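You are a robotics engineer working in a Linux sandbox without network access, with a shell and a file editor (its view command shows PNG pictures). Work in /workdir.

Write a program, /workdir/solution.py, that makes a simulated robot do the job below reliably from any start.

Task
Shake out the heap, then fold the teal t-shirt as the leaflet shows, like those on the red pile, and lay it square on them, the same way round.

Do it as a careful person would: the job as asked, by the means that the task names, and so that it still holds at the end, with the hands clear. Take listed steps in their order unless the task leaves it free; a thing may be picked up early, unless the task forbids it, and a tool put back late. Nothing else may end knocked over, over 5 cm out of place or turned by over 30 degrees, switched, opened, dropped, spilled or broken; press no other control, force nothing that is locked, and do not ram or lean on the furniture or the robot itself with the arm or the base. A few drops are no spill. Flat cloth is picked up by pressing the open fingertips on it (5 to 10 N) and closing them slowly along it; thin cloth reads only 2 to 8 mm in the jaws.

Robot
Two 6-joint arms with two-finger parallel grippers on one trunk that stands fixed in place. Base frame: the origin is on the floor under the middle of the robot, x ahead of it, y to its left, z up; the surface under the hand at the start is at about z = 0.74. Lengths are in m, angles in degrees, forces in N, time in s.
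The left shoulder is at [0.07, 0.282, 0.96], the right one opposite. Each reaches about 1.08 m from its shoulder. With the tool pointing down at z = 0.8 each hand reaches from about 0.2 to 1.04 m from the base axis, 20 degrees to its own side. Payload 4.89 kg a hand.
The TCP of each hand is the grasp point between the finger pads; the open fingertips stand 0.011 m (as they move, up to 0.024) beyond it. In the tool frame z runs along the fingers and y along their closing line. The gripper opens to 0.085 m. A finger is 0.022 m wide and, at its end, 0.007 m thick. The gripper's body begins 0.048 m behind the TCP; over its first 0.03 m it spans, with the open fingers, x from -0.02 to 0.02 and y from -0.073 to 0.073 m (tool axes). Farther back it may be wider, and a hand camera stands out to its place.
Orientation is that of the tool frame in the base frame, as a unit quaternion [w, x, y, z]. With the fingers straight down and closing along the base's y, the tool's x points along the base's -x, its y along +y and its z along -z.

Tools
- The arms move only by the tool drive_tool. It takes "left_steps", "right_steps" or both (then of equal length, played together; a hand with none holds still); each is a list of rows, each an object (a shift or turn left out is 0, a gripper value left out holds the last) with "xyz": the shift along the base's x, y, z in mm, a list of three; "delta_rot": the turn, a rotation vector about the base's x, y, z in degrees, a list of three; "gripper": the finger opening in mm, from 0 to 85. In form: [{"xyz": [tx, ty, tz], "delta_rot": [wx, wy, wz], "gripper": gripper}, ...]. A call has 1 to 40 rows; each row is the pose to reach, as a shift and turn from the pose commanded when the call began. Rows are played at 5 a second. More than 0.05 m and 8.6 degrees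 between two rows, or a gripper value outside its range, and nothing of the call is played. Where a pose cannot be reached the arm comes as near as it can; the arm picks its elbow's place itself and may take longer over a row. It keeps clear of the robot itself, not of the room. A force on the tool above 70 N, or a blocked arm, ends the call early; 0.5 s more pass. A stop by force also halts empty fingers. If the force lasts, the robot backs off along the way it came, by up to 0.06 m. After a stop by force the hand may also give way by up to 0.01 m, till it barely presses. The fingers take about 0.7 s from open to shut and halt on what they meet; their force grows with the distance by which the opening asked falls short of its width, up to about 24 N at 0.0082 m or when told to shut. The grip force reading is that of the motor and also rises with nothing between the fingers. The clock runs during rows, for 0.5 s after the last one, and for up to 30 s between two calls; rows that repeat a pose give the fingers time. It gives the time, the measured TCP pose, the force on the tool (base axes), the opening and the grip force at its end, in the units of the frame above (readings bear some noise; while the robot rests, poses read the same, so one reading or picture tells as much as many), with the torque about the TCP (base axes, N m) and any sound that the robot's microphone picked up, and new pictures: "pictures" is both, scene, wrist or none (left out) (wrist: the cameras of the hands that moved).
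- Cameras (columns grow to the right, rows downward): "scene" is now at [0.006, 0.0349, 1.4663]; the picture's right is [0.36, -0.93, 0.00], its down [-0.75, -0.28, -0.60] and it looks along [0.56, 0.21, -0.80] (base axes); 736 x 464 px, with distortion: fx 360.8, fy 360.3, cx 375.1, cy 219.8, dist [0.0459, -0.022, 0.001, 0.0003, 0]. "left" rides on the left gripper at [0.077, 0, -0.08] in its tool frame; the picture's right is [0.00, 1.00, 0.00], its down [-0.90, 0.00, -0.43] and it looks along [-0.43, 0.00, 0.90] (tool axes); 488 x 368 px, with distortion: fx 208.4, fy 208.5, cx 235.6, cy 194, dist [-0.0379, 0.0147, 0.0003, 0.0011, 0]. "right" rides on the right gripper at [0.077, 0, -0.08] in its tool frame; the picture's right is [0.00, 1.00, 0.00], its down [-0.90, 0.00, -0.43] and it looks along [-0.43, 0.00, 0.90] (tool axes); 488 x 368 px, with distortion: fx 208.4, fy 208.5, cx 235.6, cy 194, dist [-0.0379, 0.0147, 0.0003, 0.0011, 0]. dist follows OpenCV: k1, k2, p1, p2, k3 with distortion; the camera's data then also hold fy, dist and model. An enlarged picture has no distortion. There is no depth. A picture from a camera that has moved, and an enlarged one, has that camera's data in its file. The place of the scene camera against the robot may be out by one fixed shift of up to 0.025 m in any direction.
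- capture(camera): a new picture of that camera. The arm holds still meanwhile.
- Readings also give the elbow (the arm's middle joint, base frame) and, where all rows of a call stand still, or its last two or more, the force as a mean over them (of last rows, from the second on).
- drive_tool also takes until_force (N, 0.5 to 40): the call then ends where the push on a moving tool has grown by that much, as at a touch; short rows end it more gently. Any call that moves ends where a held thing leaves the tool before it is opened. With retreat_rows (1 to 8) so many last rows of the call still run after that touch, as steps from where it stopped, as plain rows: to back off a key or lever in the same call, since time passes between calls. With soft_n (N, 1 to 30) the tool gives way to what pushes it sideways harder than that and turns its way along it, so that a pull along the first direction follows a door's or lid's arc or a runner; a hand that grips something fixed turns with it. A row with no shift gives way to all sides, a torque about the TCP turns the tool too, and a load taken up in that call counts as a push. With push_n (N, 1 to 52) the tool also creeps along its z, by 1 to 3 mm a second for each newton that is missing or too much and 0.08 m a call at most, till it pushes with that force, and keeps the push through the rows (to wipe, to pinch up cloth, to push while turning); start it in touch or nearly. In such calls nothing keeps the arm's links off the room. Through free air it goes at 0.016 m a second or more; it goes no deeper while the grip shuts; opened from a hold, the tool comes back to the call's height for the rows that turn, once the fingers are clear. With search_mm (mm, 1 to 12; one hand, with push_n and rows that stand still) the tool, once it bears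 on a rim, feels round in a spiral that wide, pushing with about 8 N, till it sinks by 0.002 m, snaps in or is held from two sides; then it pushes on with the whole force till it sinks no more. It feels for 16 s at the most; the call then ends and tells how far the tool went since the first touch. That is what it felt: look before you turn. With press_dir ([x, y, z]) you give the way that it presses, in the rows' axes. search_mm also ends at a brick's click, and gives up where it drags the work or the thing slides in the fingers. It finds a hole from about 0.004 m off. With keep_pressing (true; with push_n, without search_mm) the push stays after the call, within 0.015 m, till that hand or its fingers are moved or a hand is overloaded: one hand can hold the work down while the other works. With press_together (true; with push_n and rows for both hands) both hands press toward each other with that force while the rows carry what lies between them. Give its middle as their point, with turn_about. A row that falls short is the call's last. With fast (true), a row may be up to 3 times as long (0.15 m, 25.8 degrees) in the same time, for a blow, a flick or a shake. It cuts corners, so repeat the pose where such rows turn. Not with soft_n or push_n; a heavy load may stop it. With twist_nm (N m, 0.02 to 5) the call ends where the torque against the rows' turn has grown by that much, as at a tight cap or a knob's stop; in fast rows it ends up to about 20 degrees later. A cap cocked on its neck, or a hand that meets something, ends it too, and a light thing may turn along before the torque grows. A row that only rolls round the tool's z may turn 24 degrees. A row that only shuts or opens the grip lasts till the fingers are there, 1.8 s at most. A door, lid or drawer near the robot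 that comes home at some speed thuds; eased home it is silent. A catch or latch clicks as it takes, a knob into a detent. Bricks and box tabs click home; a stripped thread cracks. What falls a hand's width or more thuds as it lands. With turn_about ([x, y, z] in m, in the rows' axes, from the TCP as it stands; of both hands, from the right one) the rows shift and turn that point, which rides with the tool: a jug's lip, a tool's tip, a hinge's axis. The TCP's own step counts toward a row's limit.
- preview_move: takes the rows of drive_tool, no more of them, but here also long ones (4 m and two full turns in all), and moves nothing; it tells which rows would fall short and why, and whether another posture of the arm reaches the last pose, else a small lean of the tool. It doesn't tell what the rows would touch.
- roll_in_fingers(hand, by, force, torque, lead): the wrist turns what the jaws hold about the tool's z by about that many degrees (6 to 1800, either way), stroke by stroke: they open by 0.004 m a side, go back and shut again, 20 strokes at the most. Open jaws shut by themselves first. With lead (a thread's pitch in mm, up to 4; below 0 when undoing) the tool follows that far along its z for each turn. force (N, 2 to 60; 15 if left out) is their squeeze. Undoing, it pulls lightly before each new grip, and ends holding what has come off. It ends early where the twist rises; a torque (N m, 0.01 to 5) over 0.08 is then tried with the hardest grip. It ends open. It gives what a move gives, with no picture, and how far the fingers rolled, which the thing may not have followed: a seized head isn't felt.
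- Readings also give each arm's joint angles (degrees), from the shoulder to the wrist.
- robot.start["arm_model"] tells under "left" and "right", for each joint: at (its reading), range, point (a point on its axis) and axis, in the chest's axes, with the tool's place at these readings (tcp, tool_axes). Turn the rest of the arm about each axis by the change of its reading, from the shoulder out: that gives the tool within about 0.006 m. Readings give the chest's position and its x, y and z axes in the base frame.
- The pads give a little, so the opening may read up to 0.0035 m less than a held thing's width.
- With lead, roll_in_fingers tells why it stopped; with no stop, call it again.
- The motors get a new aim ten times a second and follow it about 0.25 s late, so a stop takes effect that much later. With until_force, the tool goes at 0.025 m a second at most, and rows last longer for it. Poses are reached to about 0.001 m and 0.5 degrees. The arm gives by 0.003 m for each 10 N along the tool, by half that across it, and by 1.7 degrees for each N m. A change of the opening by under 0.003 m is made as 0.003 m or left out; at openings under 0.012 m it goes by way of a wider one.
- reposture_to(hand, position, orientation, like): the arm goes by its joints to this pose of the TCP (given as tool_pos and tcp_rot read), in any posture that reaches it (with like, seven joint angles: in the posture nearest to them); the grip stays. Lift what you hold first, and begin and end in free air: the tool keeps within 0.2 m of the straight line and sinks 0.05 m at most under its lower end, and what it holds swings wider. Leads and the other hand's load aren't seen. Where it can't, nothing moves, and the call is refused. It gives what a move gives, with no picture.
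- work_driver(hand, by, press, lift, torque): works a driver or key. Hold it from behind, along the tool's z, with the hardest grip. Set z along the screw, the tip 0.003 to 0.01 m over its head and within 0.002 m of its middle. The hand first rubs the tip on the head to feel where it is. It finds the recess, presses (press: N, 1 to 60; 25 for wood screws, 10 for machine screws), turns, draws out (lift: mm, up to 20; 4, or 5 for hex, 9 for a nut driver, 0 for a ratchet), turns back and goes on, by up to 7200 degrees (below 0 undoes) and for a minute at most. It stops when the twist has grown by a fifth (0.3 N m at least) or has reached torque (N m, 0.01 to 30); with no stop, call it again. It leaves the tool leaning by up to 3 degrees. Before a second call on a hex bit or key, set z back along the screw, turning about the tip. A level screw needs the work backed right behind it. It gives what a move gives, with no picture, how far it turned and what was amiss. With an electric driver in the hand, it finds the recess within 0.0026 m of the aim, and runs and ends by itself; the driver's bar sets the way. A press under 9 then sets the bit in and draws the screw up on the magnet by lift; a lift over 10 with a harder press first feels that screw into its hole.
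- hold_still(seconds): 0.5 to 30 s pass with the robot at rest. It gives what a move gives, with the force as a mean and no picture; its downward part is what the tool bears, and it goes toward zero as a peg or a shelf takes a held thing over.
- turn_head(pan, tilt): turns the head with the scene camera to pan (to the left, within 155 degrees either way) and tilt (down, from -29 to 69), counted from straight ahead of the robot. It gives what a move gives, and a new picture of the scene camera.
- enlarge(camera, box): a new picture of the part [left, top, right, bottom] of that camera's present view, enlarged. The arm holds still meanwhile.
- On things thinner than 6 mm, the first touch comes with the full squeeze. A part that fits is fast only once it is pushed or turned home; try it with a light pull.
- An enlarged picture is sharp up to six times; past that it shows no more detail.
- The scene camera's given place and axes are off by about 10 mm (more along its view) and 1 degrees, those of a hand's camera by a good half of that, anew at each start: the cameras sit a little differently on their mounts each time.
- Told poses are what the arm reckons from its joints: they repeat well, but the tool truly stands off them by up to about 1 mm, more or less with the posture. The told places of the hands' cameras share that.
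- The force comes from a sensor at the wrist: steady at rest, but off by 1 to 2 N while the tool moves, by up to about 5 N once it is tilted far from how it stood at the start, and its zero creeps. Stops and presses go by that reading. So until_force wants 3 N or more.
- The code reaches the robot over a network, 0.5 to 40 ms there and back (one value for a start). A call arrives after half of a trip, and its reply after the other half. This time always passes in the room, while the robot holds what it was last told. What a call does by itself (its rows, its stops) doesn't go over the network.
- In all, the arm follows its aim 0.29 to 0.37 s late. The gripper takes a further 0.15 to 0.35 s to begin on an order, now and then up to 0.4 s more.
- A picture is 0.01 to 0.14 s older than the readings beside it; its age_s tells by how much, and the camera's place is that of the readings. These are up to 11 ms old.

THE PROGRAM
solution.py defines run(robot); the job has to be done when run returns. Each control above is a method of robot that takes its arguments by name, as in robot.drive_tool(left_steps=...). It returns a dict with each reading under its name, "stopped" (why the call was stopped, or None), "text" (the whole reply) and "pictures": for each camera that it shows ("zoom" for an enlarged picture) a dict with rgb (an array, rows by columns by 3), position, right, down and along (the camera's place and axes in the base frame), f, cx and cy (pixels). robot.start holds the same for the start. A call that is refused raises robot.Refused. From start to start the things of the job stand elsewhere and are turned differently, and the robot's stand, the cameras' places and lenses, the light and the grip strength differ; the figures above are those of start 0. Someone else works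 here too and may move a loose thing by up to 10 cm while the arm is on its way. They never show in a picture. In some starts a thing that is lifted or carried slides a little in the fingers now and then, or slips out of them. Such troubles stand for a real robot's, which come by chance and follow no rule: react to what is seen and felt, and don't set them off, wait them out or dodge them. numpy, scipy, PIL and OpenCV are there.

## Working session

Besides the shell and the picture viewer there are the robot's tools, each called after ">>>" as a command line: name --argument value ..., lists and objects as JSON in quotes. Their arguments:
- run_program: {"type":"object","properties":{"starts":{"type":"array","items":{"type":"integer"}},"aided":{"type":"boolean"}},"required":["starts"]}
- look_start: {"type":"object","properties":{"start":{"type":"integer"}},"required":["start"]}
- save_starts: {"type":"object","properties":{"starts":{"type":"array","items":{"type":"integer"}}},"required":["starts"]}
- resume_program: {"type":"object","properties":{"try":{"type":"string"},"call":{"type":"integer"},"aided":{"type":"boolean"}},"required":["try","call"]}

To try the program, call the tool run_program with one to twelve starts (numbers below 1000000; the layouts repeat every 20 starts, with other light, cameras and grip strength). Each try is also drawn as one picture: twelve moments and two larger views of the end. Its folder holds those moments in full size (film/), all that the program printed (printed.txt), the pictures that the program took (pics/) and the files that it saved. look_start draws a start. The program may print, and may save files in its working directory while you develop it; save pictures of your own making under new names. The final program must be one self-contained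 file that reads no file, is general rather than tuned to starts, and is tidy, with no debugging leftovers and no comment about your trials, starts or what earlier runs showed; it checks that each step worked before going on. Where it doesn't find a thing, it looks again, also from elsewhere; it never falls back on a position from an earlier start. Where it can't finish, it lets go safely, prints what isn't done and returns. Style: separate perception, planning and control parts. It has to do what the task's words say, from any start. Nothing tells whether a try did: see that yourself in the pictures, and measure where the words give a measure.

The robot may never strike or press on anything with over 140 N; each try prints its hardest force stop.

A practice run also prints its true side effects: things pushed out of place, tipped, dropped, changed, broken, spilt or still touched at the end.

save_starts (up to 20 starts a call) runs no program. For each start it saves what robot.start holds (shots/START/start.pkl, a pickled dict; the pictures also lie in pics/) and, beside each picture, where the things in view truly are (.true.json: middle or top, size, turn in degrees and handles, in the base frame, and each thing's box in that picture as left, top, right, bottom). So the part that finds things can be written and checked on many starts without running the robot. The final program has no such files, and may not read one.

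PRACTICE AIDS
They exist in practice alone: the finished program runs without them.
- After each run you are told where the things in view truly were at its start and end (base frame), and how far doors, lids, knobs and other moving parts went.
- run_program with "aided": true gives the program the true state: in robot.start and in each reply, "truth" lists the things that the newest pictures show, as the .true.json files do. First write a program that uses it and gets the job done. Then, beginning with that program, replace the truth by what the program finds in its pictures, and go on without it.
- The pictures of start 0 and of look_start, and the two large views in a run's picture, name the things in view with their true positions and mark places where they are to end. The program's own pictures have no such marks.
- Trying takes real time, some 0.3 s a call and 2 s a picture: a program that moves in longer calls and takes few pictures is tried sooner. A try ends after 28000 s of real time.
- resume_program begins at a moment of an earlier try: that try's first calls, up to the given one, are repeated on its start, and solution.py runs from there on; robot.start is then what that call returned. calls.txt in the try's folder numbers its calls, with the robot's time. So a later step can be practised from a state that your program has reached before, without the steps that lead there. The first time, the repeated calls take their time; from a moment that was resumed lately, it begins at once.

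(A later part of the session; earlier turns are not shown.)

```bash
cd /workdir; cat src/d_plan.py
```

```text
# ---------------------------------------------------------------- planning: what the arms can do

SIDE = {"left": 1, "right": -1}
ARM_BASE = {hand: np.array([0.06, 0.42 * side]) for hand, side in SIDE.items()}
LEAST_STRETCH, FULL_STRETCH = 0.14, 0.806
ARM_CLEARANCE = 0.072  # from the middle of the wrist's links to the leaflet
HOVER = 0.08
REST = {hand: Pose(np.array([0.55, 0.29 * side, 1.2]), attitude()) for hand, side in SIDE.items()}
ASIDE = {hand: Pose(np.array([0.35, 0.7 * side, 1.2]), attitude()) for hand, side in SIDE.items()}
SHOW_FINGERS = [((0.62, 0.36, 0.91), (0.38, -0.30, 0.91)), ((0.38, 0.34, 0.91), (0.36, -0.08, 0.91)),
                ((0.56, 0.34, 1.12), (0.60, 0.05, 0.91))]


def other(hand):
    return HANDS[1 - HANDS.index(hand)]


def over(xy, height):
    return at_height(xy, TABLE_Z + height)


def together(steps):
    """Turns a list of {hand: pose} into one way for each hand."""
    return {hand: [step[hand] for step in steps] for hand in steps[0]}


def wrist_links(hand, pose):
    """The middles of an arm's last links, from the fourth joint on, and the heading of its plane."""
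    along = pose.rot.apply([0, 0, 1])
    wrist = pose.tcp - 0.242 * along
    reach = wrist[:2] - ARM_BASE[hand]
    out = heading(azimuth(reach) + SIDE[hand] * math.degrees(math.asin(min(1.0, 0.134 / np.hypot(*reach)))))
    fourth = wrist - 0.1 * unit(np.cross(along, at_height(left_of(out), 0)))
    aside = SIDE[hand] * at_height(left_of(out), 0)
    return np.array([fourth, fourth + 0.09 * aside, fourth + 0.15 * aside, wrist, pose.tcp - 0.12 * along]), out


def stretch(hand, pose):
    """How far an arm has to stretch between its second and fourth joints for a pose."""
    links, out = wrist_links(hand, pose)
    return math.hypot((links[0, :2] - ARM_BASE[hand]) @ out, links[0, 2] - 0.96)


def clearance(hand, pose, obstacle):
    return spatial.distance.cdist(wrist_links(hand, pose)[0], obstacle).min(initial=math.inf)


def within_reach(hand, pose, obstacle):
    """The same fingertips, with the wrist leant as little as the arm's reach and the room for it take."""
    directions = (azimuth(ARM_BASE[hand] - pose.tip[:2]), 180, 135, 90)
    for lean, toward in itertools.product(range(0, 61, 2), directions):
        leant = replace(pose, rot=attitude(0, lean, toward) * attitude().inv() * pose.rot)
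        if stretch(hand, leant) < FULL_STRETCH and clearance(hand, leant, obstacle) > ARM_CLEARANCE:
            return leant
    raise Spoiled("a place was out of reach")


def way_to_rest(hand, pose, rest):
    """Up and away, unwinding the wrist the way it was wound."""
    yaw = wrap(azimuth(pose.rot.apply([-1, 0, 0])), azimuth(pose.tip[:2] - ARM_BASE[hand]))
    between = at_height(0.7 * pose.tip + 0.3 * rest.tip, max(1.03, pose.tip[2]))
    return [Pose(between, attitude(yaw / 2)), rest]


def showing_pose(hand, spot, eye):
    """Shut fingers at a spot, turned so that the head camera sees their tips from the side."""
    ray = spot - eye
    steep = math.degrees(math.atan2(np.hypot(*ray[:2]), -ray[2]))
    return Pose(spot, attitude(azimuth(ray) - 90 * SIDE[hand], max(0.0, 60 - steep), azimuth(ray)), 0)


def viewing_pose(spot, yaw):
    """The hand camera right above a spot and looking down on it."""
    rot = attitude(yaw, 14, yaw)
    return Pose(at_height(spot, 1.13) - rot.apply([0.077, 0, -0.08 - TIP]), rot, 85)


@dataclass
class Grasp:
    """A pinch at the cloth's edge: a point of the edge, the way out of the cloth, and the jaws."""
    edge: np.ndarray
    outward: np.ndarray
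    about: float = 0.0  # of the two yaws that shut the jaws along `outward`, the one nearer to this
    width: float = 0.030
    rim: float = 0.006  # cloth left under the outer fingertip

    @property
    def yaw(self):
        return wrap(azimuth(self.outward) - 90, self.about, 180)

    @property
    def spot(self):
        return self.edge - self.outward * (self.rim + self.width / 2)

    @property
    def held(self):
        """The point of the cloth that comes under the inner fingertip."""
        return self.edge - self.outward * (self.rim + self.width)

    def pose(self, height):
        return Pose(over(self.spot, height), attitude(self.yaw), self.width * 1000)

    def is_free(self, hand, scene):
        return (LEAST_STRETCH < stretch(hand, self.pose(0)) < FULL_STRETCH and scene.table.margin(self.edge) > 0
                and clearance(hand, self.pose(0), scene.leaflet_face) > ARM_CLEARANCE - 0.015
                and outside(scene.leaflet, self.spot) > 0.07 and outside(scene.pile, self.spot) > 0.025)


# ---------------------------------------------------------------- planning: shaking out

SHIRT_LENGTH = HALF_PATTERN["neck"][0]
SHIRT_DIAGONAL = 0.53
HEM_HOLD = 0.14
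HEM_DEPTH = SHIRT_LENGTH - 0.02  # how deep the shirt hangs from its hem
DRAG = 0.04


def corner_grasp(hand, outline, merit, scene, missed, yaw=0):
    """A pinch at the point of an outline with the most merit that the hand can get at, or None."""
    for tip in outline[np.argsort(-merit)[:len(outline) // 2]]:
        nearby = outline[np.linalg.norm(outline - tip, axis=1) < 0.04].mean(0)
        if np.linalg.norm(tip - nearby) < 0.002 or outside(outline, nearby) > 0:
            continue
        grasp = Grasp(tip, unit(tip - nearby), azimuth(tip - ARM_BASE[hand]) / 2 - SIDE[hand] * yaw, 0.036, 0.010)
        if grasp.is_free(hand, scene) and all(np.linalg.norm(grasp.spot - spot) > 0.025 for spot in missed):
            return grasp
    return None


def far_end(hand, outline, point, scene, missed):
    return corner_grasp(hand, outline, np.linalg.norm(outline - point[:2], axis=1), scene, missed)


def two_corners(outline, scene, missed):
    """Pinches at the corner that stands out farthest from the robot and at the end opposite it, or None."""
    aside = outline[:, 1] - middle_of(outline)[1]
    merit = outline[:, 0] + 0.5 * np.abs(aside)
    hand = "left" if aside[np.argmax(merit)] > 0 else "right"
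    first = corner_grasp(hand, outline, merit, scene, missed)
    second = first and far_end(other(hand), outline, first.edge, scene, missed)
    if not second or (first.spot - second.spot)[1] * SIDE[hand] < 0.15:
        return None
    return {hand: first, other(hand): second}


def hem_corners(outline, corner, scene, missed):
    """Pinches at a corner of the hem and at where the hem must end, or None."""
    ends = sorted(corner.world([[0, 0], [2 * HALF_PATTERN["hem"][1] + 0.02, 0]]), key=lambda xy: -xy[1])
    grasps = {hand: corner_grasp(hand, outline, -np.linalg.norm(outline - end, axis=1), scene, missed, 60)
              for hand, end in zip(HANDS, ends)}
    if all(grasps.values()):
        gap = grasps["left"].spot - grasps["right"].spot
        if gap[1] > 0.05 and 0.2 < np.linalg.norm(gap) < 0.34:
            return grasps
    return None


def hem_grasps(hem, apart):
    """Two pinches on a hem, `apart` to either side of its middle, with the hand cameras outward."""
    across = left_of(heading(wrap(hem.angle, 0, 180)))
    return {hand: Grasp(hem.origin + side * apart * across, -heading(hem.angle), -90 * side)
            for hand, side in SIDE.items()}


def spread_line(scene):
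    """The y at which the spread shirt lies clear of the pile and the leaflet."""
    return min(max(scene.left_of_things(0.285, 0.25), 0.05), scene.table.left - 0.28)


def near_end(scene):
    """The x at which the spread shirt begins."""
    return max(scene.table.near + 0.035, 0.29)


def hem_line(scene, onward):
    """The x at which the hem is let go after a lay away from the robot (onward 1) or toward it (-1)."""
    if onward > 0:
        ridge = scene.leaflet_face[np.argmax(scene.leaflet_face @ [0, 1, 1])]
        nearest = max(scene.table.near, 0.2) + HEM_DEPTH + DRAG
        return max(nearest, min(near_end(scene) + HEM_DEPTH, ridge[0] - 0.07))
    base_x, base_y = ARM_BASE["left"]
    clear_of_base = base_x + math.sqrt(max(0.0, 0.27 ** 2 - (base_y - spread_line(scene) - HEM_HOLD) ** 2))
    return max(near_end(scene) + 0.02, clear_of_base + 0.045)


def trail_way(scene):
    """Lifts the shirt by one point, then lays it down in a long trail across the table."""
    x = max(scene.table.near + 0.24, 0.45)
    end = min(max(scene.left_of_things(0.04, -1.0), -0.14) + SHIRT_DIAGONAL + 0.03, scene.table.left - 0.07)
    return [Pose(over((x, end - back * SHIRT_DIAGONAL), rise * SHIRT_DIAGONAL + 0.03), attitude())
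            for back, rise in ((0.96, 1.05), (0.94, 0.9), (0.47, 0.37), (0.0, 0.0))]


def curtain(x, y, height, span, yaw):
    """Both hands side by side, `span` apart; each is turned outward by `yaw`."""
    return {hand: Pose(over((x, y + side * span / 2), height), attitude(-yaw * side)) for hand, side in SIDE.items()}


def lay_steps(start, end, y, depth, span, yaw):
    """Lets cloth that hangs `depth` deep touch down at x = start and draws it out to x = end."""
    return [curtain(start + share * (end - start), y, rise * depth + 0.022, span, yaw)
            for share, rise in ((0.0, 1.02), (0.14, 0.87), (0.55, 0.38), (0.93, 0.02), (1.0, 0.0))]


def hem_lay_ways(x, onward, span, scene):
    """Rests the sleeves on the shirt's back first, so that they come on top when it is laid on its front."""
    y, end = spread_line(scene), hem_line(scene, onward)
    back = [curtain(x + onward * ahead, y, rise * HEM_DEPTH + 0.022, span, 90)
            for ahead, rise in ((0.14, 1.02), (-0.14, 0.4), (-0.16, 0.75))]
    return together(back), together(lay_steps(end - onward * (HEM_DEPTH + DRAG), end, y, HEM_DEPTH, span, 90))


def stroke_way(start, end, yaw, heights):
    """Shut fingers pass just over the cloth, which lays down whatever stands up."""
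    places = [(start, 0.06), (start, heights[0]), (end, heights[1]), (end + 0.01 * unit(end - start), 0.07)]
    return [Pose(over(xy, height), attitude(yaw), 0) for xy, height in places]


# ---------------------------------------------------------------- planning: folding

FOLD_U = 0.21
FOLD_ARC = [(0.15, 0.30, 0.0), (0.35, 0.62, 0.2), (0.5, 0.75, 0.45), (0.7, 0.60, 0.7), (0.88, 0.30, 0.9), (1.0, 0.0, 1.0)]
FOLDING_Y = 0.10  # both hands reach the left side of a shirt that lies no farther left
CUFF_STROKE = (0.018, 0.014)
HEM_STROKE = (0.022, 0.017)


def right_side(angle):
    """The side (+1 its left, -1 its right) that a shirt with this heading has on the robot's right."""
    return -1 if abs(wrap(angle)) < 90 else 1


def folding_shift(shirt, scene):
    """How the shirt has to be drawn, once its right side is folded in, for both hands to reach the rest."""
    x, y = shirt.frame.world([SHIRT_LENGTH / 2, 0])
    goal = max(scene.left_of_things(0.13, 0.15), FOLDING_Y - 0.04)
    if y < max(FOLDING_Y, goal + 0.02):
        return None
    return np.array([min(0.0, near_end(scene) + SHIRT_LENGTH / 2 - x), goal - y])


@dataclass
class Flap:
    """A pinched part of the shirt and the line that it is folded over."""
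    grasp: Grasp
    line: Frame  # heads across the fold line, the way the flap goes
    short: float  # what the bend and the pinch take up
    lean: float
    height: float

    def mirrored(self, xy):
        return self.line.world(self.line.local(xy) * [-1, 1])

    @property
    def outward(self):
        return self.mirrored(self.grasp.edge + self.grasp.outward) - self.mirrored(self.grasp.edge)

    @property
    def turn(self):
        return wrap(azimuth(self.outward) - azimuth(self.grasp.outward), 0, 180)

    def way(self):
        """Over the fold line in an arc; the jaws turn to the mirror image of their line."""
        radius = -self.line.local(self.grasp.held)[0]
        travel = self.line.turn([2 * radius - self.short, 0])
        return [Pose(over(self.grasp.spot + travel * share, rise * radius + self.height * share),
                     attitude(self.grasp.yaw + self.turn * share, self.lean * tilt, azimuth(self.outward)), 0)
                for share, rise, tilt in FOLD_ARC]

    def stroke(self, heights):
        edge = self.mirrored(self.grasp.edge)
        return stroke_way(edge - 0.07 * self.outward, edge + 0.005 * self.outward, self.grasp.yaw + self.turn, heights)


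def cuff_grasp(shirt, side):
    """A pinch where the outline crosses the sleeve's middle line."""
    sleeve = Frame(shirt.frame.world([0.34, 0.15 * side]), shirt.frame.angle + 113 * side)
    out, aside = sleeve.local(shirt.outline).T
    k = np.argmin(np.abs(aside) + (out < -0.05))
    along = unit(np.subtract(*shirt.outline.take([k + 8, k - 8], axis=0, mode="wrap")))
    return Grasp(shirt.outline[k], left_of(along) * np.sign(left_of(along) @ heading(sleeve.angle)))


def side_flaps(shirt, side):
    """The cuff's and the hem corner's flap by hand; the hand on that side takes the farther one."""
    line = Frame(shirt.frame.world([0, side * FOLD_V]), shirt.frame.angle - 90 * side)
    corner = shirt.corners["hem", side] + shirt.frame.turn([0.016, 0])
    sleeve = Flap(cuff_grasp(shirt, side), line, 0.014, 25, 0.02)
    hem = Flap(Grasp(corner, shirt.frame.turn([0, side])), line, 0.006, 15, 0.02)
    own = "left" if shirt.frame.turn([0, side])[1] > 0 else "right"
    sleeve_hand = own if sleeve.grasp.edge[0] > hem.grasp.edge[0] else other(own)
    return {sleeve_hand: sleeve, other(sleeve_hand): hem}


def hem_flaps(strip):
    hem = Frame((strip.corners["hem", 1] + strip.corners["hem", -1]) / 2, strip.frame.angle)
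    line = Frame(strip.frame.world([FOLD_U, 0]), strip.frame.angle)
    return {hand: Flap(grasp, line, 0.004, 8, 0.026) for hand, grasp in hem_grasps(hem, 0.058).items()}


def release_way(pose, onward):
    """Strokes on over the tab that was held, so that it falls flat."""
    return [pose.moved(at_height(reach * onward, rise)) for reach, rise in ((0.02, 0.006), (0.045, 0.016), (0.045, 0.06))]


# ---------------------------------------------------------------- planning: turning over

PILE_HEIGHT = 0.042
PACKET_SIZE = (0.225, 0.188)
SCOOP_LEAN, SCOOP_SKEW, SCOOP_OPENING, SCOOP_DEPTH = 55.0, 15.0, 0.042, 0.014
SCOOP_U = 0.17  # from the packet's folded end
LAY_HEIGHT, LAY_SKEW = 0.02, 10.0
LAY_PATH = [(0.015, -0.01, 170, 75), (0.055, -0.035, 170, 78)]  # from the folded end, over the hanging depth
RELEASE_OPENING = 13
SMOOTHING = [(0.075, 0.03), (0.02, 0.02)]
SMOOTHING_HEIGHT = 0.02


def turning_place(scene):
    """Where the packet has room on both sides, with its collar toward the robot."""
    y = max(scene.left_of_things(0.2, 0.16), 0.03)
    return Frame(np.array([max(0.56, scene.table.near + 0.2), y]), 184 + 90 * (y - 0.03))


def is_placed(packet, scene):
    goal = turning_place(scene)
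    return abs(wrap(goal.angle - packet.frame.angle)) < 8 and np.linalg.norm(goal.origin - packet.frame.origin) < 0.025


def side_hold(frame, hand, u, v, height, roll, toward):
    """Fingers that point in from a packet's side and are rolled about themselves: 0 before the turn, 180 after."""
    side = SIDE[hand]
    return Pose(over(frame.world([u, side * v]), height),
                attitude(frame.angle - side * (180 - roll), SCOOP_LEAN, frame.angle + side * toward), 0)


@dataclass
class Scoop:
    """A grip on a packet's side by its faces: the lower finger slides under it along the table."""
    packet: Box
    hand: str

    @property
    def frame(self):
        """Lies on the folded end and heads away from the collar."""
        return Frame(self.packet.frame.world([-self.packet.length / 2, 0]), wrap(self.packet.frame.angle - 180))

    def pose(self, inside, height):
        """The pose with the lower fingertip `inside` the edge and `height` over the table."""
        edge = side_hold(self.frame, self.hand, -SCOOP_U, self.packet.width / 2, height, SCOOP_SKEW, 90 + SCOOP_SKEW)
        inward = at_height(-heading(self.frame.angle + SIDE[self.hand] * (90 + SCOOP_SKEW)), 0)
        up = inward * math.cos(math.radians(SCOOP_LEAN)) + UP * math.sin(math.radians(SCOOP_LEAN))
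        shorter = edge.rot.apply([0, 0, 0.013 * (SCOOP_OPENING / 0.085) ** 2.2])
        return edge.moved(inward * inside + up * (SCOOP_OPENING / 2 + 0.007) + shorter, SCOOP_OPENING * 1000)

    def approach(self):
        angle, side = self.frame.angle, SIDE[self.hand]
        halfway = attitude(angle - 90 * side, SCOOP_LEAN / 2, angle + 90 * side)
        return [replace(self.pose(-0.03, 0.16), rot=halfway), self.pose(-0.015, 0.06)]


@dataclass
class Hold:
    """The packet between both hands: half their distance, and how deep it hangs from them."""
    half: float
    depth: float

    def ways(self, frame, steps):
        return {hand: [side_hold(frame, hand, u, self.half, *rest) for u, *rest in steps] for hand in HANDS}

    def lift(self, frame):
        """Raises the collar end until the packet hangs."""
        d, skew = self.depth, SCOOP_SKEW
        return self.ways(frame, [(-0.92 * d, 0.38 * d, skew + 15, 90 + 0.8 * skew),
                                 (-0.7 * d, 0.75 * d, skew + 35, 90 + 0.5 * skew),
                                 (-0.5 * d, 1.05 * d, 70, 90), (-0.5 * d, d + PILE_HEIGHT + 0.05, 90, 90)])

    def lay_steps(self, pile):
        end = self.depth - PACKET_SIZE[0] / 2
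        return [*((u - pile.length / 2, PILE_HEIGHT + self.depth + h, *rest) for u, h, *rest in LAY_PATH),
                (end - 0.022, PILE_HEIGHT + LAY_HEIGHT + 0.025, 180 - LAY_SKEW, 90 - LAY_SKEW),
                (end, PILE_HEIGHT + LAY_HEIGHT, 180 - LAY_SKEW, 90 - LAY_SKEW)]

    def carry(self, pile):
        u, height, roll, toward = self.lay_steps(pile)[0]
        beside = Frame(pile.frame.world([0.03, 0.2]), pile.frame.angle)
        first, last = (self.ways(frame, [(u, height + 0.02, roll, toward)]) for frame in (beside, pile.frame))
        return {hand: first[hand] + last[hand] for hand in HANDS}

    def lay(self, pile):
        """Sets the folded end on the pile's and rolls the packet down toward the pile's collar."""
        return self.ways(pile.frame, self.lay_steps(pile))


def smoothing_ways(pile):
    """Both hands stroke the shirt on the pile from its middle outward."""
    steps = [(u, v, PILE_HEIGHT + SMOOTHING_HEIGHT + rise) for u, inner in SMOOTHING
             for v, rise in ((inner, 0.04), (inner, 0), (0.1, 0), (0.11, 0.04))]
    return {hand: [side_hold(pile.frame, hand, *step, 180, 90) for step in steps] for hand in HANDS}
```

```bash
cd /workdir; cat src/e_control.py
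```

```text
# ---------------------------------------------------------------- control: arms and cameras

class Arms:
    """Moves the two hands through poses given in the base frame."""

    def __init__(self, robot):
        self.robot = robot
        self.reading = robot.start
        self.obstacle = np.zeros((0, 3))  # points that the wrists keep clear of

    def pose(self, hand):
        w, x, y, z = self.reading[hand + "_tcp_rot"]
        rot = Rotation.from_quat([x, y, z, w])
        return Pose(np.array(self.reading[hand + "_tool_pos"]) + rot.apply([0, 0, TIP]), rot)

    def holds(self, hand):
        return 0.0006 < self.reading[hand + "_opening"] < 0.018

    def check_hold(self, hands, when):
        if not all(self.holds(hand) for hand in hands):
            raise Spoiled(f"the shirt was not in the fingers {when}")

    def _steps(self, tracks):
        steps = {}
        for hand, track in tracks.items():
            now, rows = self.pose(hand), []
            for pose in track:
                rows.append({"xyz": ((pose.tcp - now.tcp) * 1000).tolist(),
                             "delta_rot": (pose.rot * now.rot.inv()).as_rotvec(degrees=True).tolist()})
                if pose.grip is not None:
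                    rows[-1]["gripper"] = float(pose.grip)
            steps[hand + "_steps"] = rows
        return steps

    def play(self, tracks, **options):
        """Plays one pose a row; False if the robot stopped early."""
        for first in range(0, len(next(iter(tracks.values()))), 40):
            part = {hand: track[first:first + 40] for hand, track in tracks.items()}
            try:
                self.reading = self.robot.drive_tool(**self._steps(part), **options)
            except self.robot.Refused as refusal:
                raise Spoiled(f"a move was refused: {refusal}") from refusal
            if self.reading["stopped"]:
                return False
        return True

    def tracks(self, ways, stride, twist):
        """Rows that lead the hands together through their waypoints in even steps."""
        now = {hand: self.pose(hand) for hand in ways}
        tracks = {hand: [] for hand in ways}
        for goals in zip(*ways.values()):
            goals = dict(zip(ways, goals))
            turns = {hand: (goals[hand].rot * now[hand].rot.inv()).as_rotvec() for hand in ways}
            count = max(1, *(math.ceil(max(np.linalg.norm(goals[hand].tcp - now[hand].tcp) / stride,
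                                           math.degrees(np.linalg.norm(turns[hand])) / twist) - 1e-6)
                             for hand in ways))
            for hand, goal in goals.items():
                for share in np.arange(1, count + 1) / count:
                    tracks[hand].append(Pose(now[hand].tip + share * (goal.tip - now[hand].tip),
                                             Rotation.from_rotvec(share * turns[hand]) * now[hand].rot, goal.grip))
            now = goals
        return tracks

    def attempt(self, ways, speed):
        """Goes through waypoints at about `speed` m/s; True if the last ones were reached."""
        ways = {hand: [within_reach(hand, pose, self.obstacle) for pose in (way if isinstance(way, list) else [way])]
                for hand, way in ways.items()}
        fast = speed > 0.225
        tracks = self.tracks(ways, speed / 5, 20.0 if fast else 8.0)
        return self.play(tracks, fast=fast) and all(self.is_at(hand, way[-1]) for hand, way in ways.items())

    def move(self, ways, speed):
        if not self.attempt(ways, speed):
            raise Spoiled("a hand did not get where it had to go")

    def is_at(self, hand, goal):
        now = self.pose(hand)
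        return np.linalg.norm(now.tip - goal.tip) < 0.015 and (now.rot * goal.rot.inv()).magnitude() < 0.15

    def rise(self, hands, height, speed=0.3):
        self.attempt({hand: self.pose(hand).moved(height * UP) for hand in hands}, speed)

    def rest(self, hands=HANDS, poses=REST):
        away = [hand for hand in hands if not self.is_at(hand, poses[hand])]
        ways = {hand: way_to_rest(hand, self.pose(hand), poses[hand]) for hand in away}
        if ways and not self.attempt(ways, 0.65):
            for hand in away:
                self.attempt({hand: poses[hand]}, 0.4)

    def set_grip(self, hands, opening):
        self.play({hand: [replace(self.pose(hand), grip=opening)] for hand in hands})

    def pinch(self, widths, force=7.5):
        """Presses the open fingertips on the cloth and shuts them along it."""
        self.play({hand: [replace(self.pose(hand), grip=grip) for grip in (width, width, 0)]
                   for hand, width in widths.items()}, push_n=force, press_dir=[0, 0, -1])

    def tauten(self, widest, step, slack):
        """Draws the hands apart until the cloth between them pulls, then eases off; gives their distance."""
        gap = self.pose("left").tip - self.pose("right").tip
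        apart = at_height(unit(gap[:2]), 0)
        shifts = np.arange(step, max(2 * step, (widest - np.linalg.norm(gap)) / 2), step)
        self.play({hand: [self.pose(hand).moved(side * shift * apart) for shift in shifts]
                   for hand, side in SIDE.items()}, until_force=3)
        self.play({hand: [self.pose(hand).moved(-side * slack * apart)] for hand, side in SIDE.items()})
        return np.linalg.norm(self.pose("left").tip - self.pose("right").tip)

    def shake(self, hands, swing):
        self.play({hand: [within_reach(hand, self.pose(hand).moved(share * np.array(swing)), self.obstacle)
                          for share in (1, -0.7, 1, -0.7, 0, 0)] for hand in hands}, fast=True)
        self.check_hold(hands, "after shaking")


class Eyes:
    """The head camera, calibrated on the robot's own fingertips, and the hand cameras."""

    def __init__(self, robot):
        self.robot = robot
        self.error = np.zeros(6)
        self.wide = None

    def aim(self, pan):
        self.wide = self.robot.turn_head(pan=pan, tilt=50)["pictures"]["scene"]

    def whole(self):
        return View(self.robot.capture(camera="scene")["pictures"]["scene"], self.error)

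    def around(self, points):
        box = View(self.wide, self.error).box_around(points)
        return View(self.robot.enlarge(camera="scene", box=box)["pictures"]["zoom"], self.error)

    def from_hand(self, hand):
        return View(self.robot.capture(camera=hand)["pictures"][hand])

    def calibrate(self, arms):
        sightings, self.error = [], np.zeros(6)
        for spots in 2 * SHOW_FINGERS:
            if len(sightings) >= 5:
                break
            arms.attempt({hand: showing_pose(hand, np.array(spot), self.wide["position"])
                          for hand, spot in zip(HANDS, spots)}, 0.6)
            arms.set_grip(HANDS, 0)
            for hand in HANDS:
                pose = arms.pose(hand)
                view = self.around(pose.tip + 0.07 * np.vstack([np.eye(3), -np.eye(3)]))
                found = find_fingertip(view, pose)
                if found:
                    sightings.append((view.picture, pose, *found))
        if len(sightings) < 3:
            raise Trouble("the head camera does not see the fingertips")
        self.error = fit_mount_error(sightings)
```

```bash
cd /workdir; cat src/f_job.py
```

```text
# ---------------------------------------------------------------- control: the job

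MOST_STEPS = 45
HEAD_PANS = (3, 28, -22)
FLAT_MISFIT = 0.014
PACKET_SLACK = 0.003


class Job:
    """Looks at the shirt before each step, and does what its shape then calls for."""

    def __init__(self, robot):
        self.arms, self.eyes = Arms(robot), Eyes(robot)
        self.scene = None
        self.view = None
        self.pile = None      # the pile's rectangle as the hand camera measured it
        self.folds = 0        # folds begun since the shirt lay flat
        self.heading = 0.0    # where its collar points
        self.hem_lays = 0     # lays by the whole hem in a row
        self.failures = 0     # spoiled steps in a row
        self.missed = []      # spots where a pinch came up empty since the shirt was last lifted
        self.done = False

    def do(self):
        self.survey()
        for _ in range(MOST_STEPS):
            try:
                self.step()
                self.failures, self.missed = 0, []
            except Spoiled:
                self.failures += 1
                self.let_go()
            if self.done:
                return
        raise Trouble("too many steps went wrong")

    def step(self):
        outline = self.look(0.01 if self.folds == 3 else 0.003)
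        shape = self.recognise(outline)
        if shape is None or self.failures >= 3:
            self.shake_out(outline)
        elif self.folds < 2:
            self.fold_side(shape)
        elif self.folds == 2:
            self.fold_hem(shape)
        elif not is_placed(shape, self.scene):
            self.swing_round(shape)
        elif not self.pile:
            self.measure_pile()
        else:
            self.turn_onto_pile(shape)

    def recognise(self, outline):
        """The shirt's neat shape after the last fold or, if that did not come off, before it; else None."""
        for self.folds in sorted({self.folds, max(self.folds - 1, 0), 0}, reverse=True):
            shape = self.as_packet(outline) if self.folds == 3 else self.as_flat(outline)
            if shape:
                self.heading = shape.frame.angle
                return shape
        return None

    def as_flat(self, outline):
        right = right_side(self.heading)
        shirt = fit_pattern(outline, [right, -right][:self.folds], [self.heading] if self.folds else (0, 180))
        if self.folds:
            return shirt if shirt.misfit < FLAT_MISFIT + 0.008 else None
        flat = shirt.misfit < FLAT_MISFIT and (shirt.sleeve_misfit < 0.03 or self.hem_lays >= 2)
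        return shirt if flat and abs(wrap(shirt.frame.angle, 0, 180)) < 20 and print_share(self.view) < 0.005 else None

    def as_packet(self, outline):
        packet = fit_box(outline, self.heading)
        off_size = np.abs(np.subtract((packet.length, packet.width), PACKET_SIZE)).max()
        return packet if off_size < 0.022 and packet.beyond(outline) < 0.018 else None

    # ---- looking

    def survey(self):
        """Finds the table, the leaflet, the pile and the shirt, from other head poses if need be."""
        for pan in HEAD_PANS:
            self.eyes.aim(pan)
            self.eyes.calibrate(self.arms)
            for poses in (REST, ASIDE):
                self.arms.rest(poses=poses)
                view = self.eyes.whole()
                table = find_table(view)
                scene = Scene(table, find_leaflet(view, table), find_pile(view, table))
                if scene.pile is not None and find_shirt(view, scene, TABLE_Z) is not None:
                    self.scene, self.pile = scene, None
                    return
        raise Trouble("the teal shirt or the red pile is nowhere in sight")

    def look(self, height=0.003, hands=HANDS):
        """The shirt's outline as it lies now, seen with the given hands out of the way."""
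        self.arms.rest(hands)
        view = self.eyes.whole()
        if len(hands) == 2:
            self.update_scene(view)
        rough = find_shirt(view, self.scene, TABLE_Z + height)
        if rough is not None:
            self.view = self.eyes.around([over(xy + margin, 0) for xy in rough[::5] for margin in (-0.04, 0.04)])
            outline = find_shirt(self.view, self.scene, TABLE_Z + height)
            return rough if outline is None else outline
        self.let_go()
        self.survey()
        raise Spoiled("the shirt was out of sight")

    def update_scene(self, view):
        table, pile = self.scene.table, find_pile(view, self.scene.table)
        if pile is None or area_of(pile) < 0.03:
            pile = self.scene.pile
        if spatial.distance.directed_hausdorff(pile, self.scene.pile)[0] > 0.008:
            self.pile = None
        self.scene = Scene(table, find_leaflet(view, table), pile)
        self.arms.obstacle = self.scene.leaflet_face

    def measure(self, spot, mask, height):
        """Outlines of a colour's patch near a spot, from the right hand's camera turned both ways."""
        outlines = []
        for yaw in (-80, 100):
            pose = viewing_pose(spot, yaw)
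            self.arms.move({"right": [replace(pose, rot=attitude(10)), pose] if yaw > 0 else pose}, 0.6)
            self.view = self.eyes.from_hand("right")
            found = [o for o in blobs(self.view, mask(self.view), TABLE_Z + height, 0.015)
                     if np.linalg.norm(o.mean(0) - spot) < 0.16]
            if not found:
                raise Spoiled("the hand camera did not see the top of the pile")
            outlines.append(found[0])
        return outlines

    def measure_pile(self):
        outlines = self.measure(middle_of(self.scene.pile), red_mask, PILE_HEIGHT - 0.01)
        self.pile = Box(mean_frame([fit_box(o, collar_heading(o)).frame for o in outlines]), *PACKET_SIZE)

    # ---- taking and leaving

    def pinch(self, grasps, height):
        """Gives the hands whose pinch came up empty."""
        self.arms.move({hand: grasp.pose(HOVER) for hand, grasp in grasps.items()}, 0.5)
        self.arms.move({hand: grasp.pose(height) for hand, grasp in grasps.items()}, 0.15)
        self.arms.pinch({hand: grasp.width * 1000 for hand, grasp in grasps.items()})
        return [hand for hand in grasps if not self.arms.holds(hand)]

    def take(self, grasps):
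        """Pinches crumpled cloth; where the fingers come up empty, once more, wider and farther in."""
        empty = self.pinch(grasps, 0.01)
        if empty:
            self.missed += [grasps[hand].spot for hand in empty]
            self.arms.rise(empty, HOVER)
            self.pinch({hand: replace(grasps[hand], width=0.05, rim=grasps[hand].rim + 0.012) for hand in empty}, 0.015)
        self.arms.check_hold(grasps, "after a pinch")

    def take_by_top(self, hand, spot):
        """Comes down on a heap until it bears, and grips what is under the fingers."""
        self.arms.move({hand: Pose(over(spot, 0.16), attitude(), 50)}, 0.5)
        self.arms.move({hand: Pose(over(spot, 0.07), attitude(), 50)}, 0.2)
        self.arms.play({hand: [Pose(over(spot, height), attitude()) for height in (0.035, 0.0)]}, until_force=3)
        self.arms.set_grip([hand], 0)
        self.arms.check_hold([hand], "after a grip on the heap")

    def leave(self, hands):
        self.arms.set_grip(hands, 45)
        self.arms.rise(hands, 0.1)

    def let_go(self):
        """Sets down whatever the hands hold on the free part of the table, and clears away."""
        holding = [hand for hand in HANDS if self.arms.holds(hand)]
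        tips = np.array([self.arms.pose(hand).tip for hand in holding])
        if holding and self.scene and tips[:, 2].max() > TABLE_Z + 0.05:
            self.arms.rest([hand for hand in HANDS if hand not in holding])
            shift = at_height([self.scene.table.near + 0.25, spread_line(self.scene)] - tips.mean(0)[:2], 0)
            self.arms.attempt({hand: [self.arms.pose(hand).moved(shift + max(0, 0.98 - tip[2]) * UP),
                                      self.arms.pose(hand).moved(shift + (TABLE_Z + 0.06 - tip[2]) * UP)]
                               for hand, tip in zip(holding, tips)}, 0.2)
        low = [hand for hand in HANDS if self.arms.pose(hand).tip[2] < 0.95]
        self.arms.set_grip(HANDS, 45)
        if low:
            self.arms.rise(low, 0.1, 0.2)
        self.arms.rest()

    # ---- shaking out

    def shake_out(self, outline):
        """One round of shaking and laying, by the best hold that the shirt offers."""
        self.folds, hem_lays, self.hem_lays = 0, self.hem_lays, 0
        hem, corner = find_hem(outline), find_hem_corner(self.view, outline)
        spread = area_of(outline) > 0.055
        if hem and abs(wrap(hem.angle, 0, 180)) < 50 and self.are_free(grasps := hem_grasps(hem, HEM_HOLD)):
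            self.lay_by_hem(grasps)
            self.hem_lays = hem_lays + 1
        elif spread and corner and (grasps := hem_corners(outline, corner, self.scene, self.missed)):
            self.lay_by_hem(grasps)
        elif spread and (grasps := two_corners(outline, self.scene, self.missed)):
            self.take(grasps)
            self.lay_by_corners()
        else:
            self.find_two_ends(outline)
            self.lay_by_corners()

    def are_free(self, grasps):
        return all(grasp.is_free(hand, self.scene) for hand, grasp in grasps.items())

    def trail(self, hand):
        """Lifts what the hand holds, shakes it, and lays it down drawn out."""
        top, *down = trail_way(self.scene)
        start = self.arms.pose(hand).tip
        self.arms.move({hand: [Pose(over(0.7 * start + 0.3 * top.tip, 0.33), attitude()), top]}, 0.35)
        self.arms.shake([hand], (0, 0, -0.055))
        self.arms.move({hand: down}, 0.3)
        self.arms.check_hold([hand], "at the end of a trail")
        self.missed = []

    def take_far_end(self, hand, outline, point):
        grasp = far_end(hand, outline, point, self.scene, self.missed)
        if not grasp:
            raise Spoiled("no end of the shirt was in reach")
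        self.take({hand: grasp})

    def find_two_ends(self, outline):
        """What trails farthest behind a held point is a corner: gets one such into each hand."""
        centre = outline.mean(0)
        hand = "left" if centre[1] > -0.1 else "right"
        self.take_by_top(hand, centre)
        self.trail(hand)
        held = self.arms.pose(hand).tip
        self.leave([hand])
        self.take_far_end("left", self.look(), held)
        self.trail("left")
        self.take_far_end("right", self.look(hands=["right"]), self.arms.pose("left").tip)

    def hang(self, x, depth, widest, yaw):
        """Raises the shirt between both hands, draws it taut and shakes it; gives the hands' distance."""
        span = np.linalg.norm(self.arms.pose("left").tip - self.arms.pose("right").tip) - 0.02
        self.arms.rise(HANDS, 0.08, 0.22)
        self.arms.move(curtain(x, spread_line(self.scene), depth + 0.07, min(span, widest - 0.05), yaw), 0.3)
        span = self.arms.tauten(widest, 0.005, 0.008)
        self.arms.shake(HANDS, (0.04, 0, 0.04))
        return span

    def lay_by_corners(self):
        depth, end = 0.34, max(self.scene.table.near + 0.07, 0.35)
        span = self.hang(end + 0.6 * depth, depth, SHIRT_DIAGONAL, 0)
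        self.arms.move(together(lay_steps(end + depth + DRAG, end, spread_line(self.scene), depth, span, 0)), 0.3)
        self.leave(HANDS)

    def lay_by_hem(self, grasps):
        """Hangs the shirt by its hem, sees which way it faces, and lays it on its front."""
        x, y = near_end(self.scene) + 0.22, spread_line(self.scene)
        self.take(grasps)
        span = self.hang(x, HEM_DEPTH, 2 * HEM_HOLD + 0.02, 90)
        self.view = self.eyes.around([over((x, y + aside), height) for aside in (-0.27, 0.27) for height in (0.04, 0.52)])
        onward = -1 if print_share(self.view) > 0.008 else 1
        for ways in hem_lay_ways(x, onward, span, self.scene):
            self.arms.move(ways, 0.3)
        self.arms.check_hold(HANDS, "when it was laid down")
        self.arms.set_grip(HANDS, 22)
        self.arms.move({hand: release_way(self.arms.pose(hand), np.array([onward, 0])) for hand in HANDS}, 0.15)

    # ---- folding

    def fold(self, flaps, height):
        if self.pinch({hand: flap.grasp for hand, flap in flaps.items()}, height):
            raise Spoiled("a pinch came up empty")
        self.folds += 1
        self.arms.move({hand: flap.way() for hand, flap in flaps.items()}, 0.17)
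        self.arms.check_hold(flaps, "at the end of a fold")
        self.arms.set_grip(flaps, 22)
        self.arms.move({hand: release_way(self.arms.pose(hand), heading(flap.line.angle))
                        for hand, flap in flaps.items()}, 0.12)

    def fold_side(self, shirt):
        """Folds in the side on the robot's right first; the other once both hands can reach it."""
        right = right_side(shirt.frame.angle)
        if self.folds and (shift := folding_shift(shirt, self.scene)) is not None:
            self.draw_right(shirt, right, shift)
            return
        flaps = side_flaps(shirt, -right if self.folds else right)
        self.fold(flaps, 0.005)
        hand, sleeve = next(iter(flaps.items()))
        self.arms.move({hand: sleeve.stroke(CUFF_STROKE)}, 0.12)

    def draw_right(self, shirt, side, shift):
        """Presses on the folded right side with both hands and draws the shirt toward it."""
        spots = sorted((shirt.frame.world([u, 0.055 * side]) for u in (0.11, 0.33)), key=lambda xy: xy[0])
        poses = {hand: Pose(over(spot, 0.006), attitude(), 25) for hand, spot in zip(HANDS, spots)}
        self.arms.move({hand: pose.moved(HOVER * UP, 25) for hand, pose in poses.items()}, 0.5)
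        self.arms.move(poses, 0.15)
        self.arms.play({hand: [self.arms.pose(hand).moved(at_height(share * shift, 0)) for share in np.linspace(0, 1, 10)]
                        for hand in HANDS}, push_n=4)
        self.arms.rise(HANDS, HOVER)

    def fold_hem(self, strip):
        flaps = hem_flaps(strip)
        self.fold(flaps, 0.007)
        onward = strip.frame.turn([1, 0])
        edges = {hand: flap.mirrored(flap.grasp.edge) for hand, flap in flaps.items()}
        self.arms.move({hand: stroke_way(edge - 0.085 * onward, edge + 0.005 * onward, flaps[hand].grasp.yaw, HEM_STROKE)
                        for hand, edge in edges.items()}, 0.1)

    # ---- turning over

    def swing_round(self, packet):
        """Presses the open fingers on the packet and turns it on the table till both hands can scoop it."""
        goal, start = turning_place(self.scene), packet.frame
        turn, shift = wrap(goal.angle - start.angle, 90), goal.origin - start.origin
        turn += np.clip(0.3 * turn, -10, 10)
        pose = Pose(over(start.origin, 0.002), attitude(45 - turn / 2), 85)
        self.arms.move({"right": pose.moved(HOVER * UP, 85)}, 0.5)
        self.arms.move({"right": pose}, 0.15)
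        self.heading = goal.angle
        shares = np.linspace(0, 1, 2 + int(max(abs(turn) / 8, np.linalg.norm(shift) / 0.015)))
        self.arms.play({"right": [Pose(pose.tip + at_height(share * shift, 0), attitude(45 + (share - 0.5) * turn))
                                  for share in shares]}, push_n=4)
        self.arms.rise(["right"], HOVER)

    def scoop_up(self, packet):
        scoops = {hand: Scoop(packet, hand) for hand in HANDS}
        self.arms.move({hand: scoop.approach() for hand, scoop in scoops.items()}, 0.5)
        self.arms.move({hand: scoop.pose(-0.015, 0.006) for hand, scoop in scoops.items()}, 0.15)
        self.arms.play({hand: [scoop.pose(-0.015, -0.006)] for hand, scoop in scoops.items()}, until_force=3)
        touch = np.mean([self.arms.pose(hand).tip[2] - scoop.pose(0, 0).tip[2] for hand, scoop in scoops.items()])
        height = np.clip(touch + 0.0007, -0.001, 0.002)
        self.arms.play({hand: [scoop.pose(inside, height) for inside in np.linspace(-0.005, SCOOP_DEPTH, 4)]
                        for hand, scoop in scoops.items()})
        self.arms.set_grip(HANDS, 0)
        self.arms.check_hold(HANDS, "after scooping")
        half = self.arms.tauten(packet.width - 0.02, 0.0015, PACKET_SLACK) / 2
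        frame = scoops["left"].frame
        return frame, Hold(half, -np.mean([frame.local(self.arms.pose(hand).tip)[0] for hand in HANDS]))

    def turn_onto_pile(self, packet):
        frame, hold = self.scoop_up(packet)
        self.arms.move(hold.lift(frame), 0.2)
        self.arms.move(hold.carry(self.pile), 0.22)
        self.arms.check_hold(HANDS, "over the pile")
        self.lay_down(hold)
        self.slip_out()
        self.smooth()
        self.arms.rest()
        self.inspect(self.pile)

    def lay_down(self, hold):
        self.arms.move(hold.lay(self.pile), 0.13)

    def slip_out(self):
        """Draws the loosened fingers out sideways, which pulls the front smooth."""
        self.arms.set_grip(HANDS, RELEASE_OPENING)
        outward = {hand: heading(self.pile.frame.angle + side * (90 - LAY_SKEW)) for hand, side in SIDE.items()}
        ways = {hand: [self.arms.pose(hand).moved(at_height(reach * way, rise))
                       for reach, rise in ((0.05, 0.004), (0.06, 0.06))] for hand, way in outward.items()}
        if not self.arms.attempt(ways, 0.06):
            self.arms.move(ways, 0.06)

    def smooth(self):
        if SMOOTHING:
            self.arms.move(smoothing_ways(self.pile), 0.1)

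    def inspect(self, pile):
        """Checks that the shirt lies square on the pile with its print on top."""
        outlines = self.measure(pile.frame.origin, teal_mask, PILE_HEIGHT + 0.008)
        boxes = [fit_box(o, pile.frame.angle) for o in outlines]
        off = np.abs(pile.frame.local(np.mean([box.corners() for box in boxes], 0)) - pile.frame.local(pile.corners())).max()
        face_up = print_share(self.view) > 0.04
        self.arms.rest()
        if off > 0.022 or not face_up:
            raise Spoiled(f"the shirt lies {off * 1000:.0f} mm off the pile's edges" if face_up else "the print does not show")
        self.done = True


def run(robot):
    job = Job(robot)
    try:
        job.do()
    except Trouble as trouble:
        job.let_go()
        print(f"Not done: the shirt is not {'' if job.folds == 3 else 'folded or '}neatly on the pile ({trouble}).")
```

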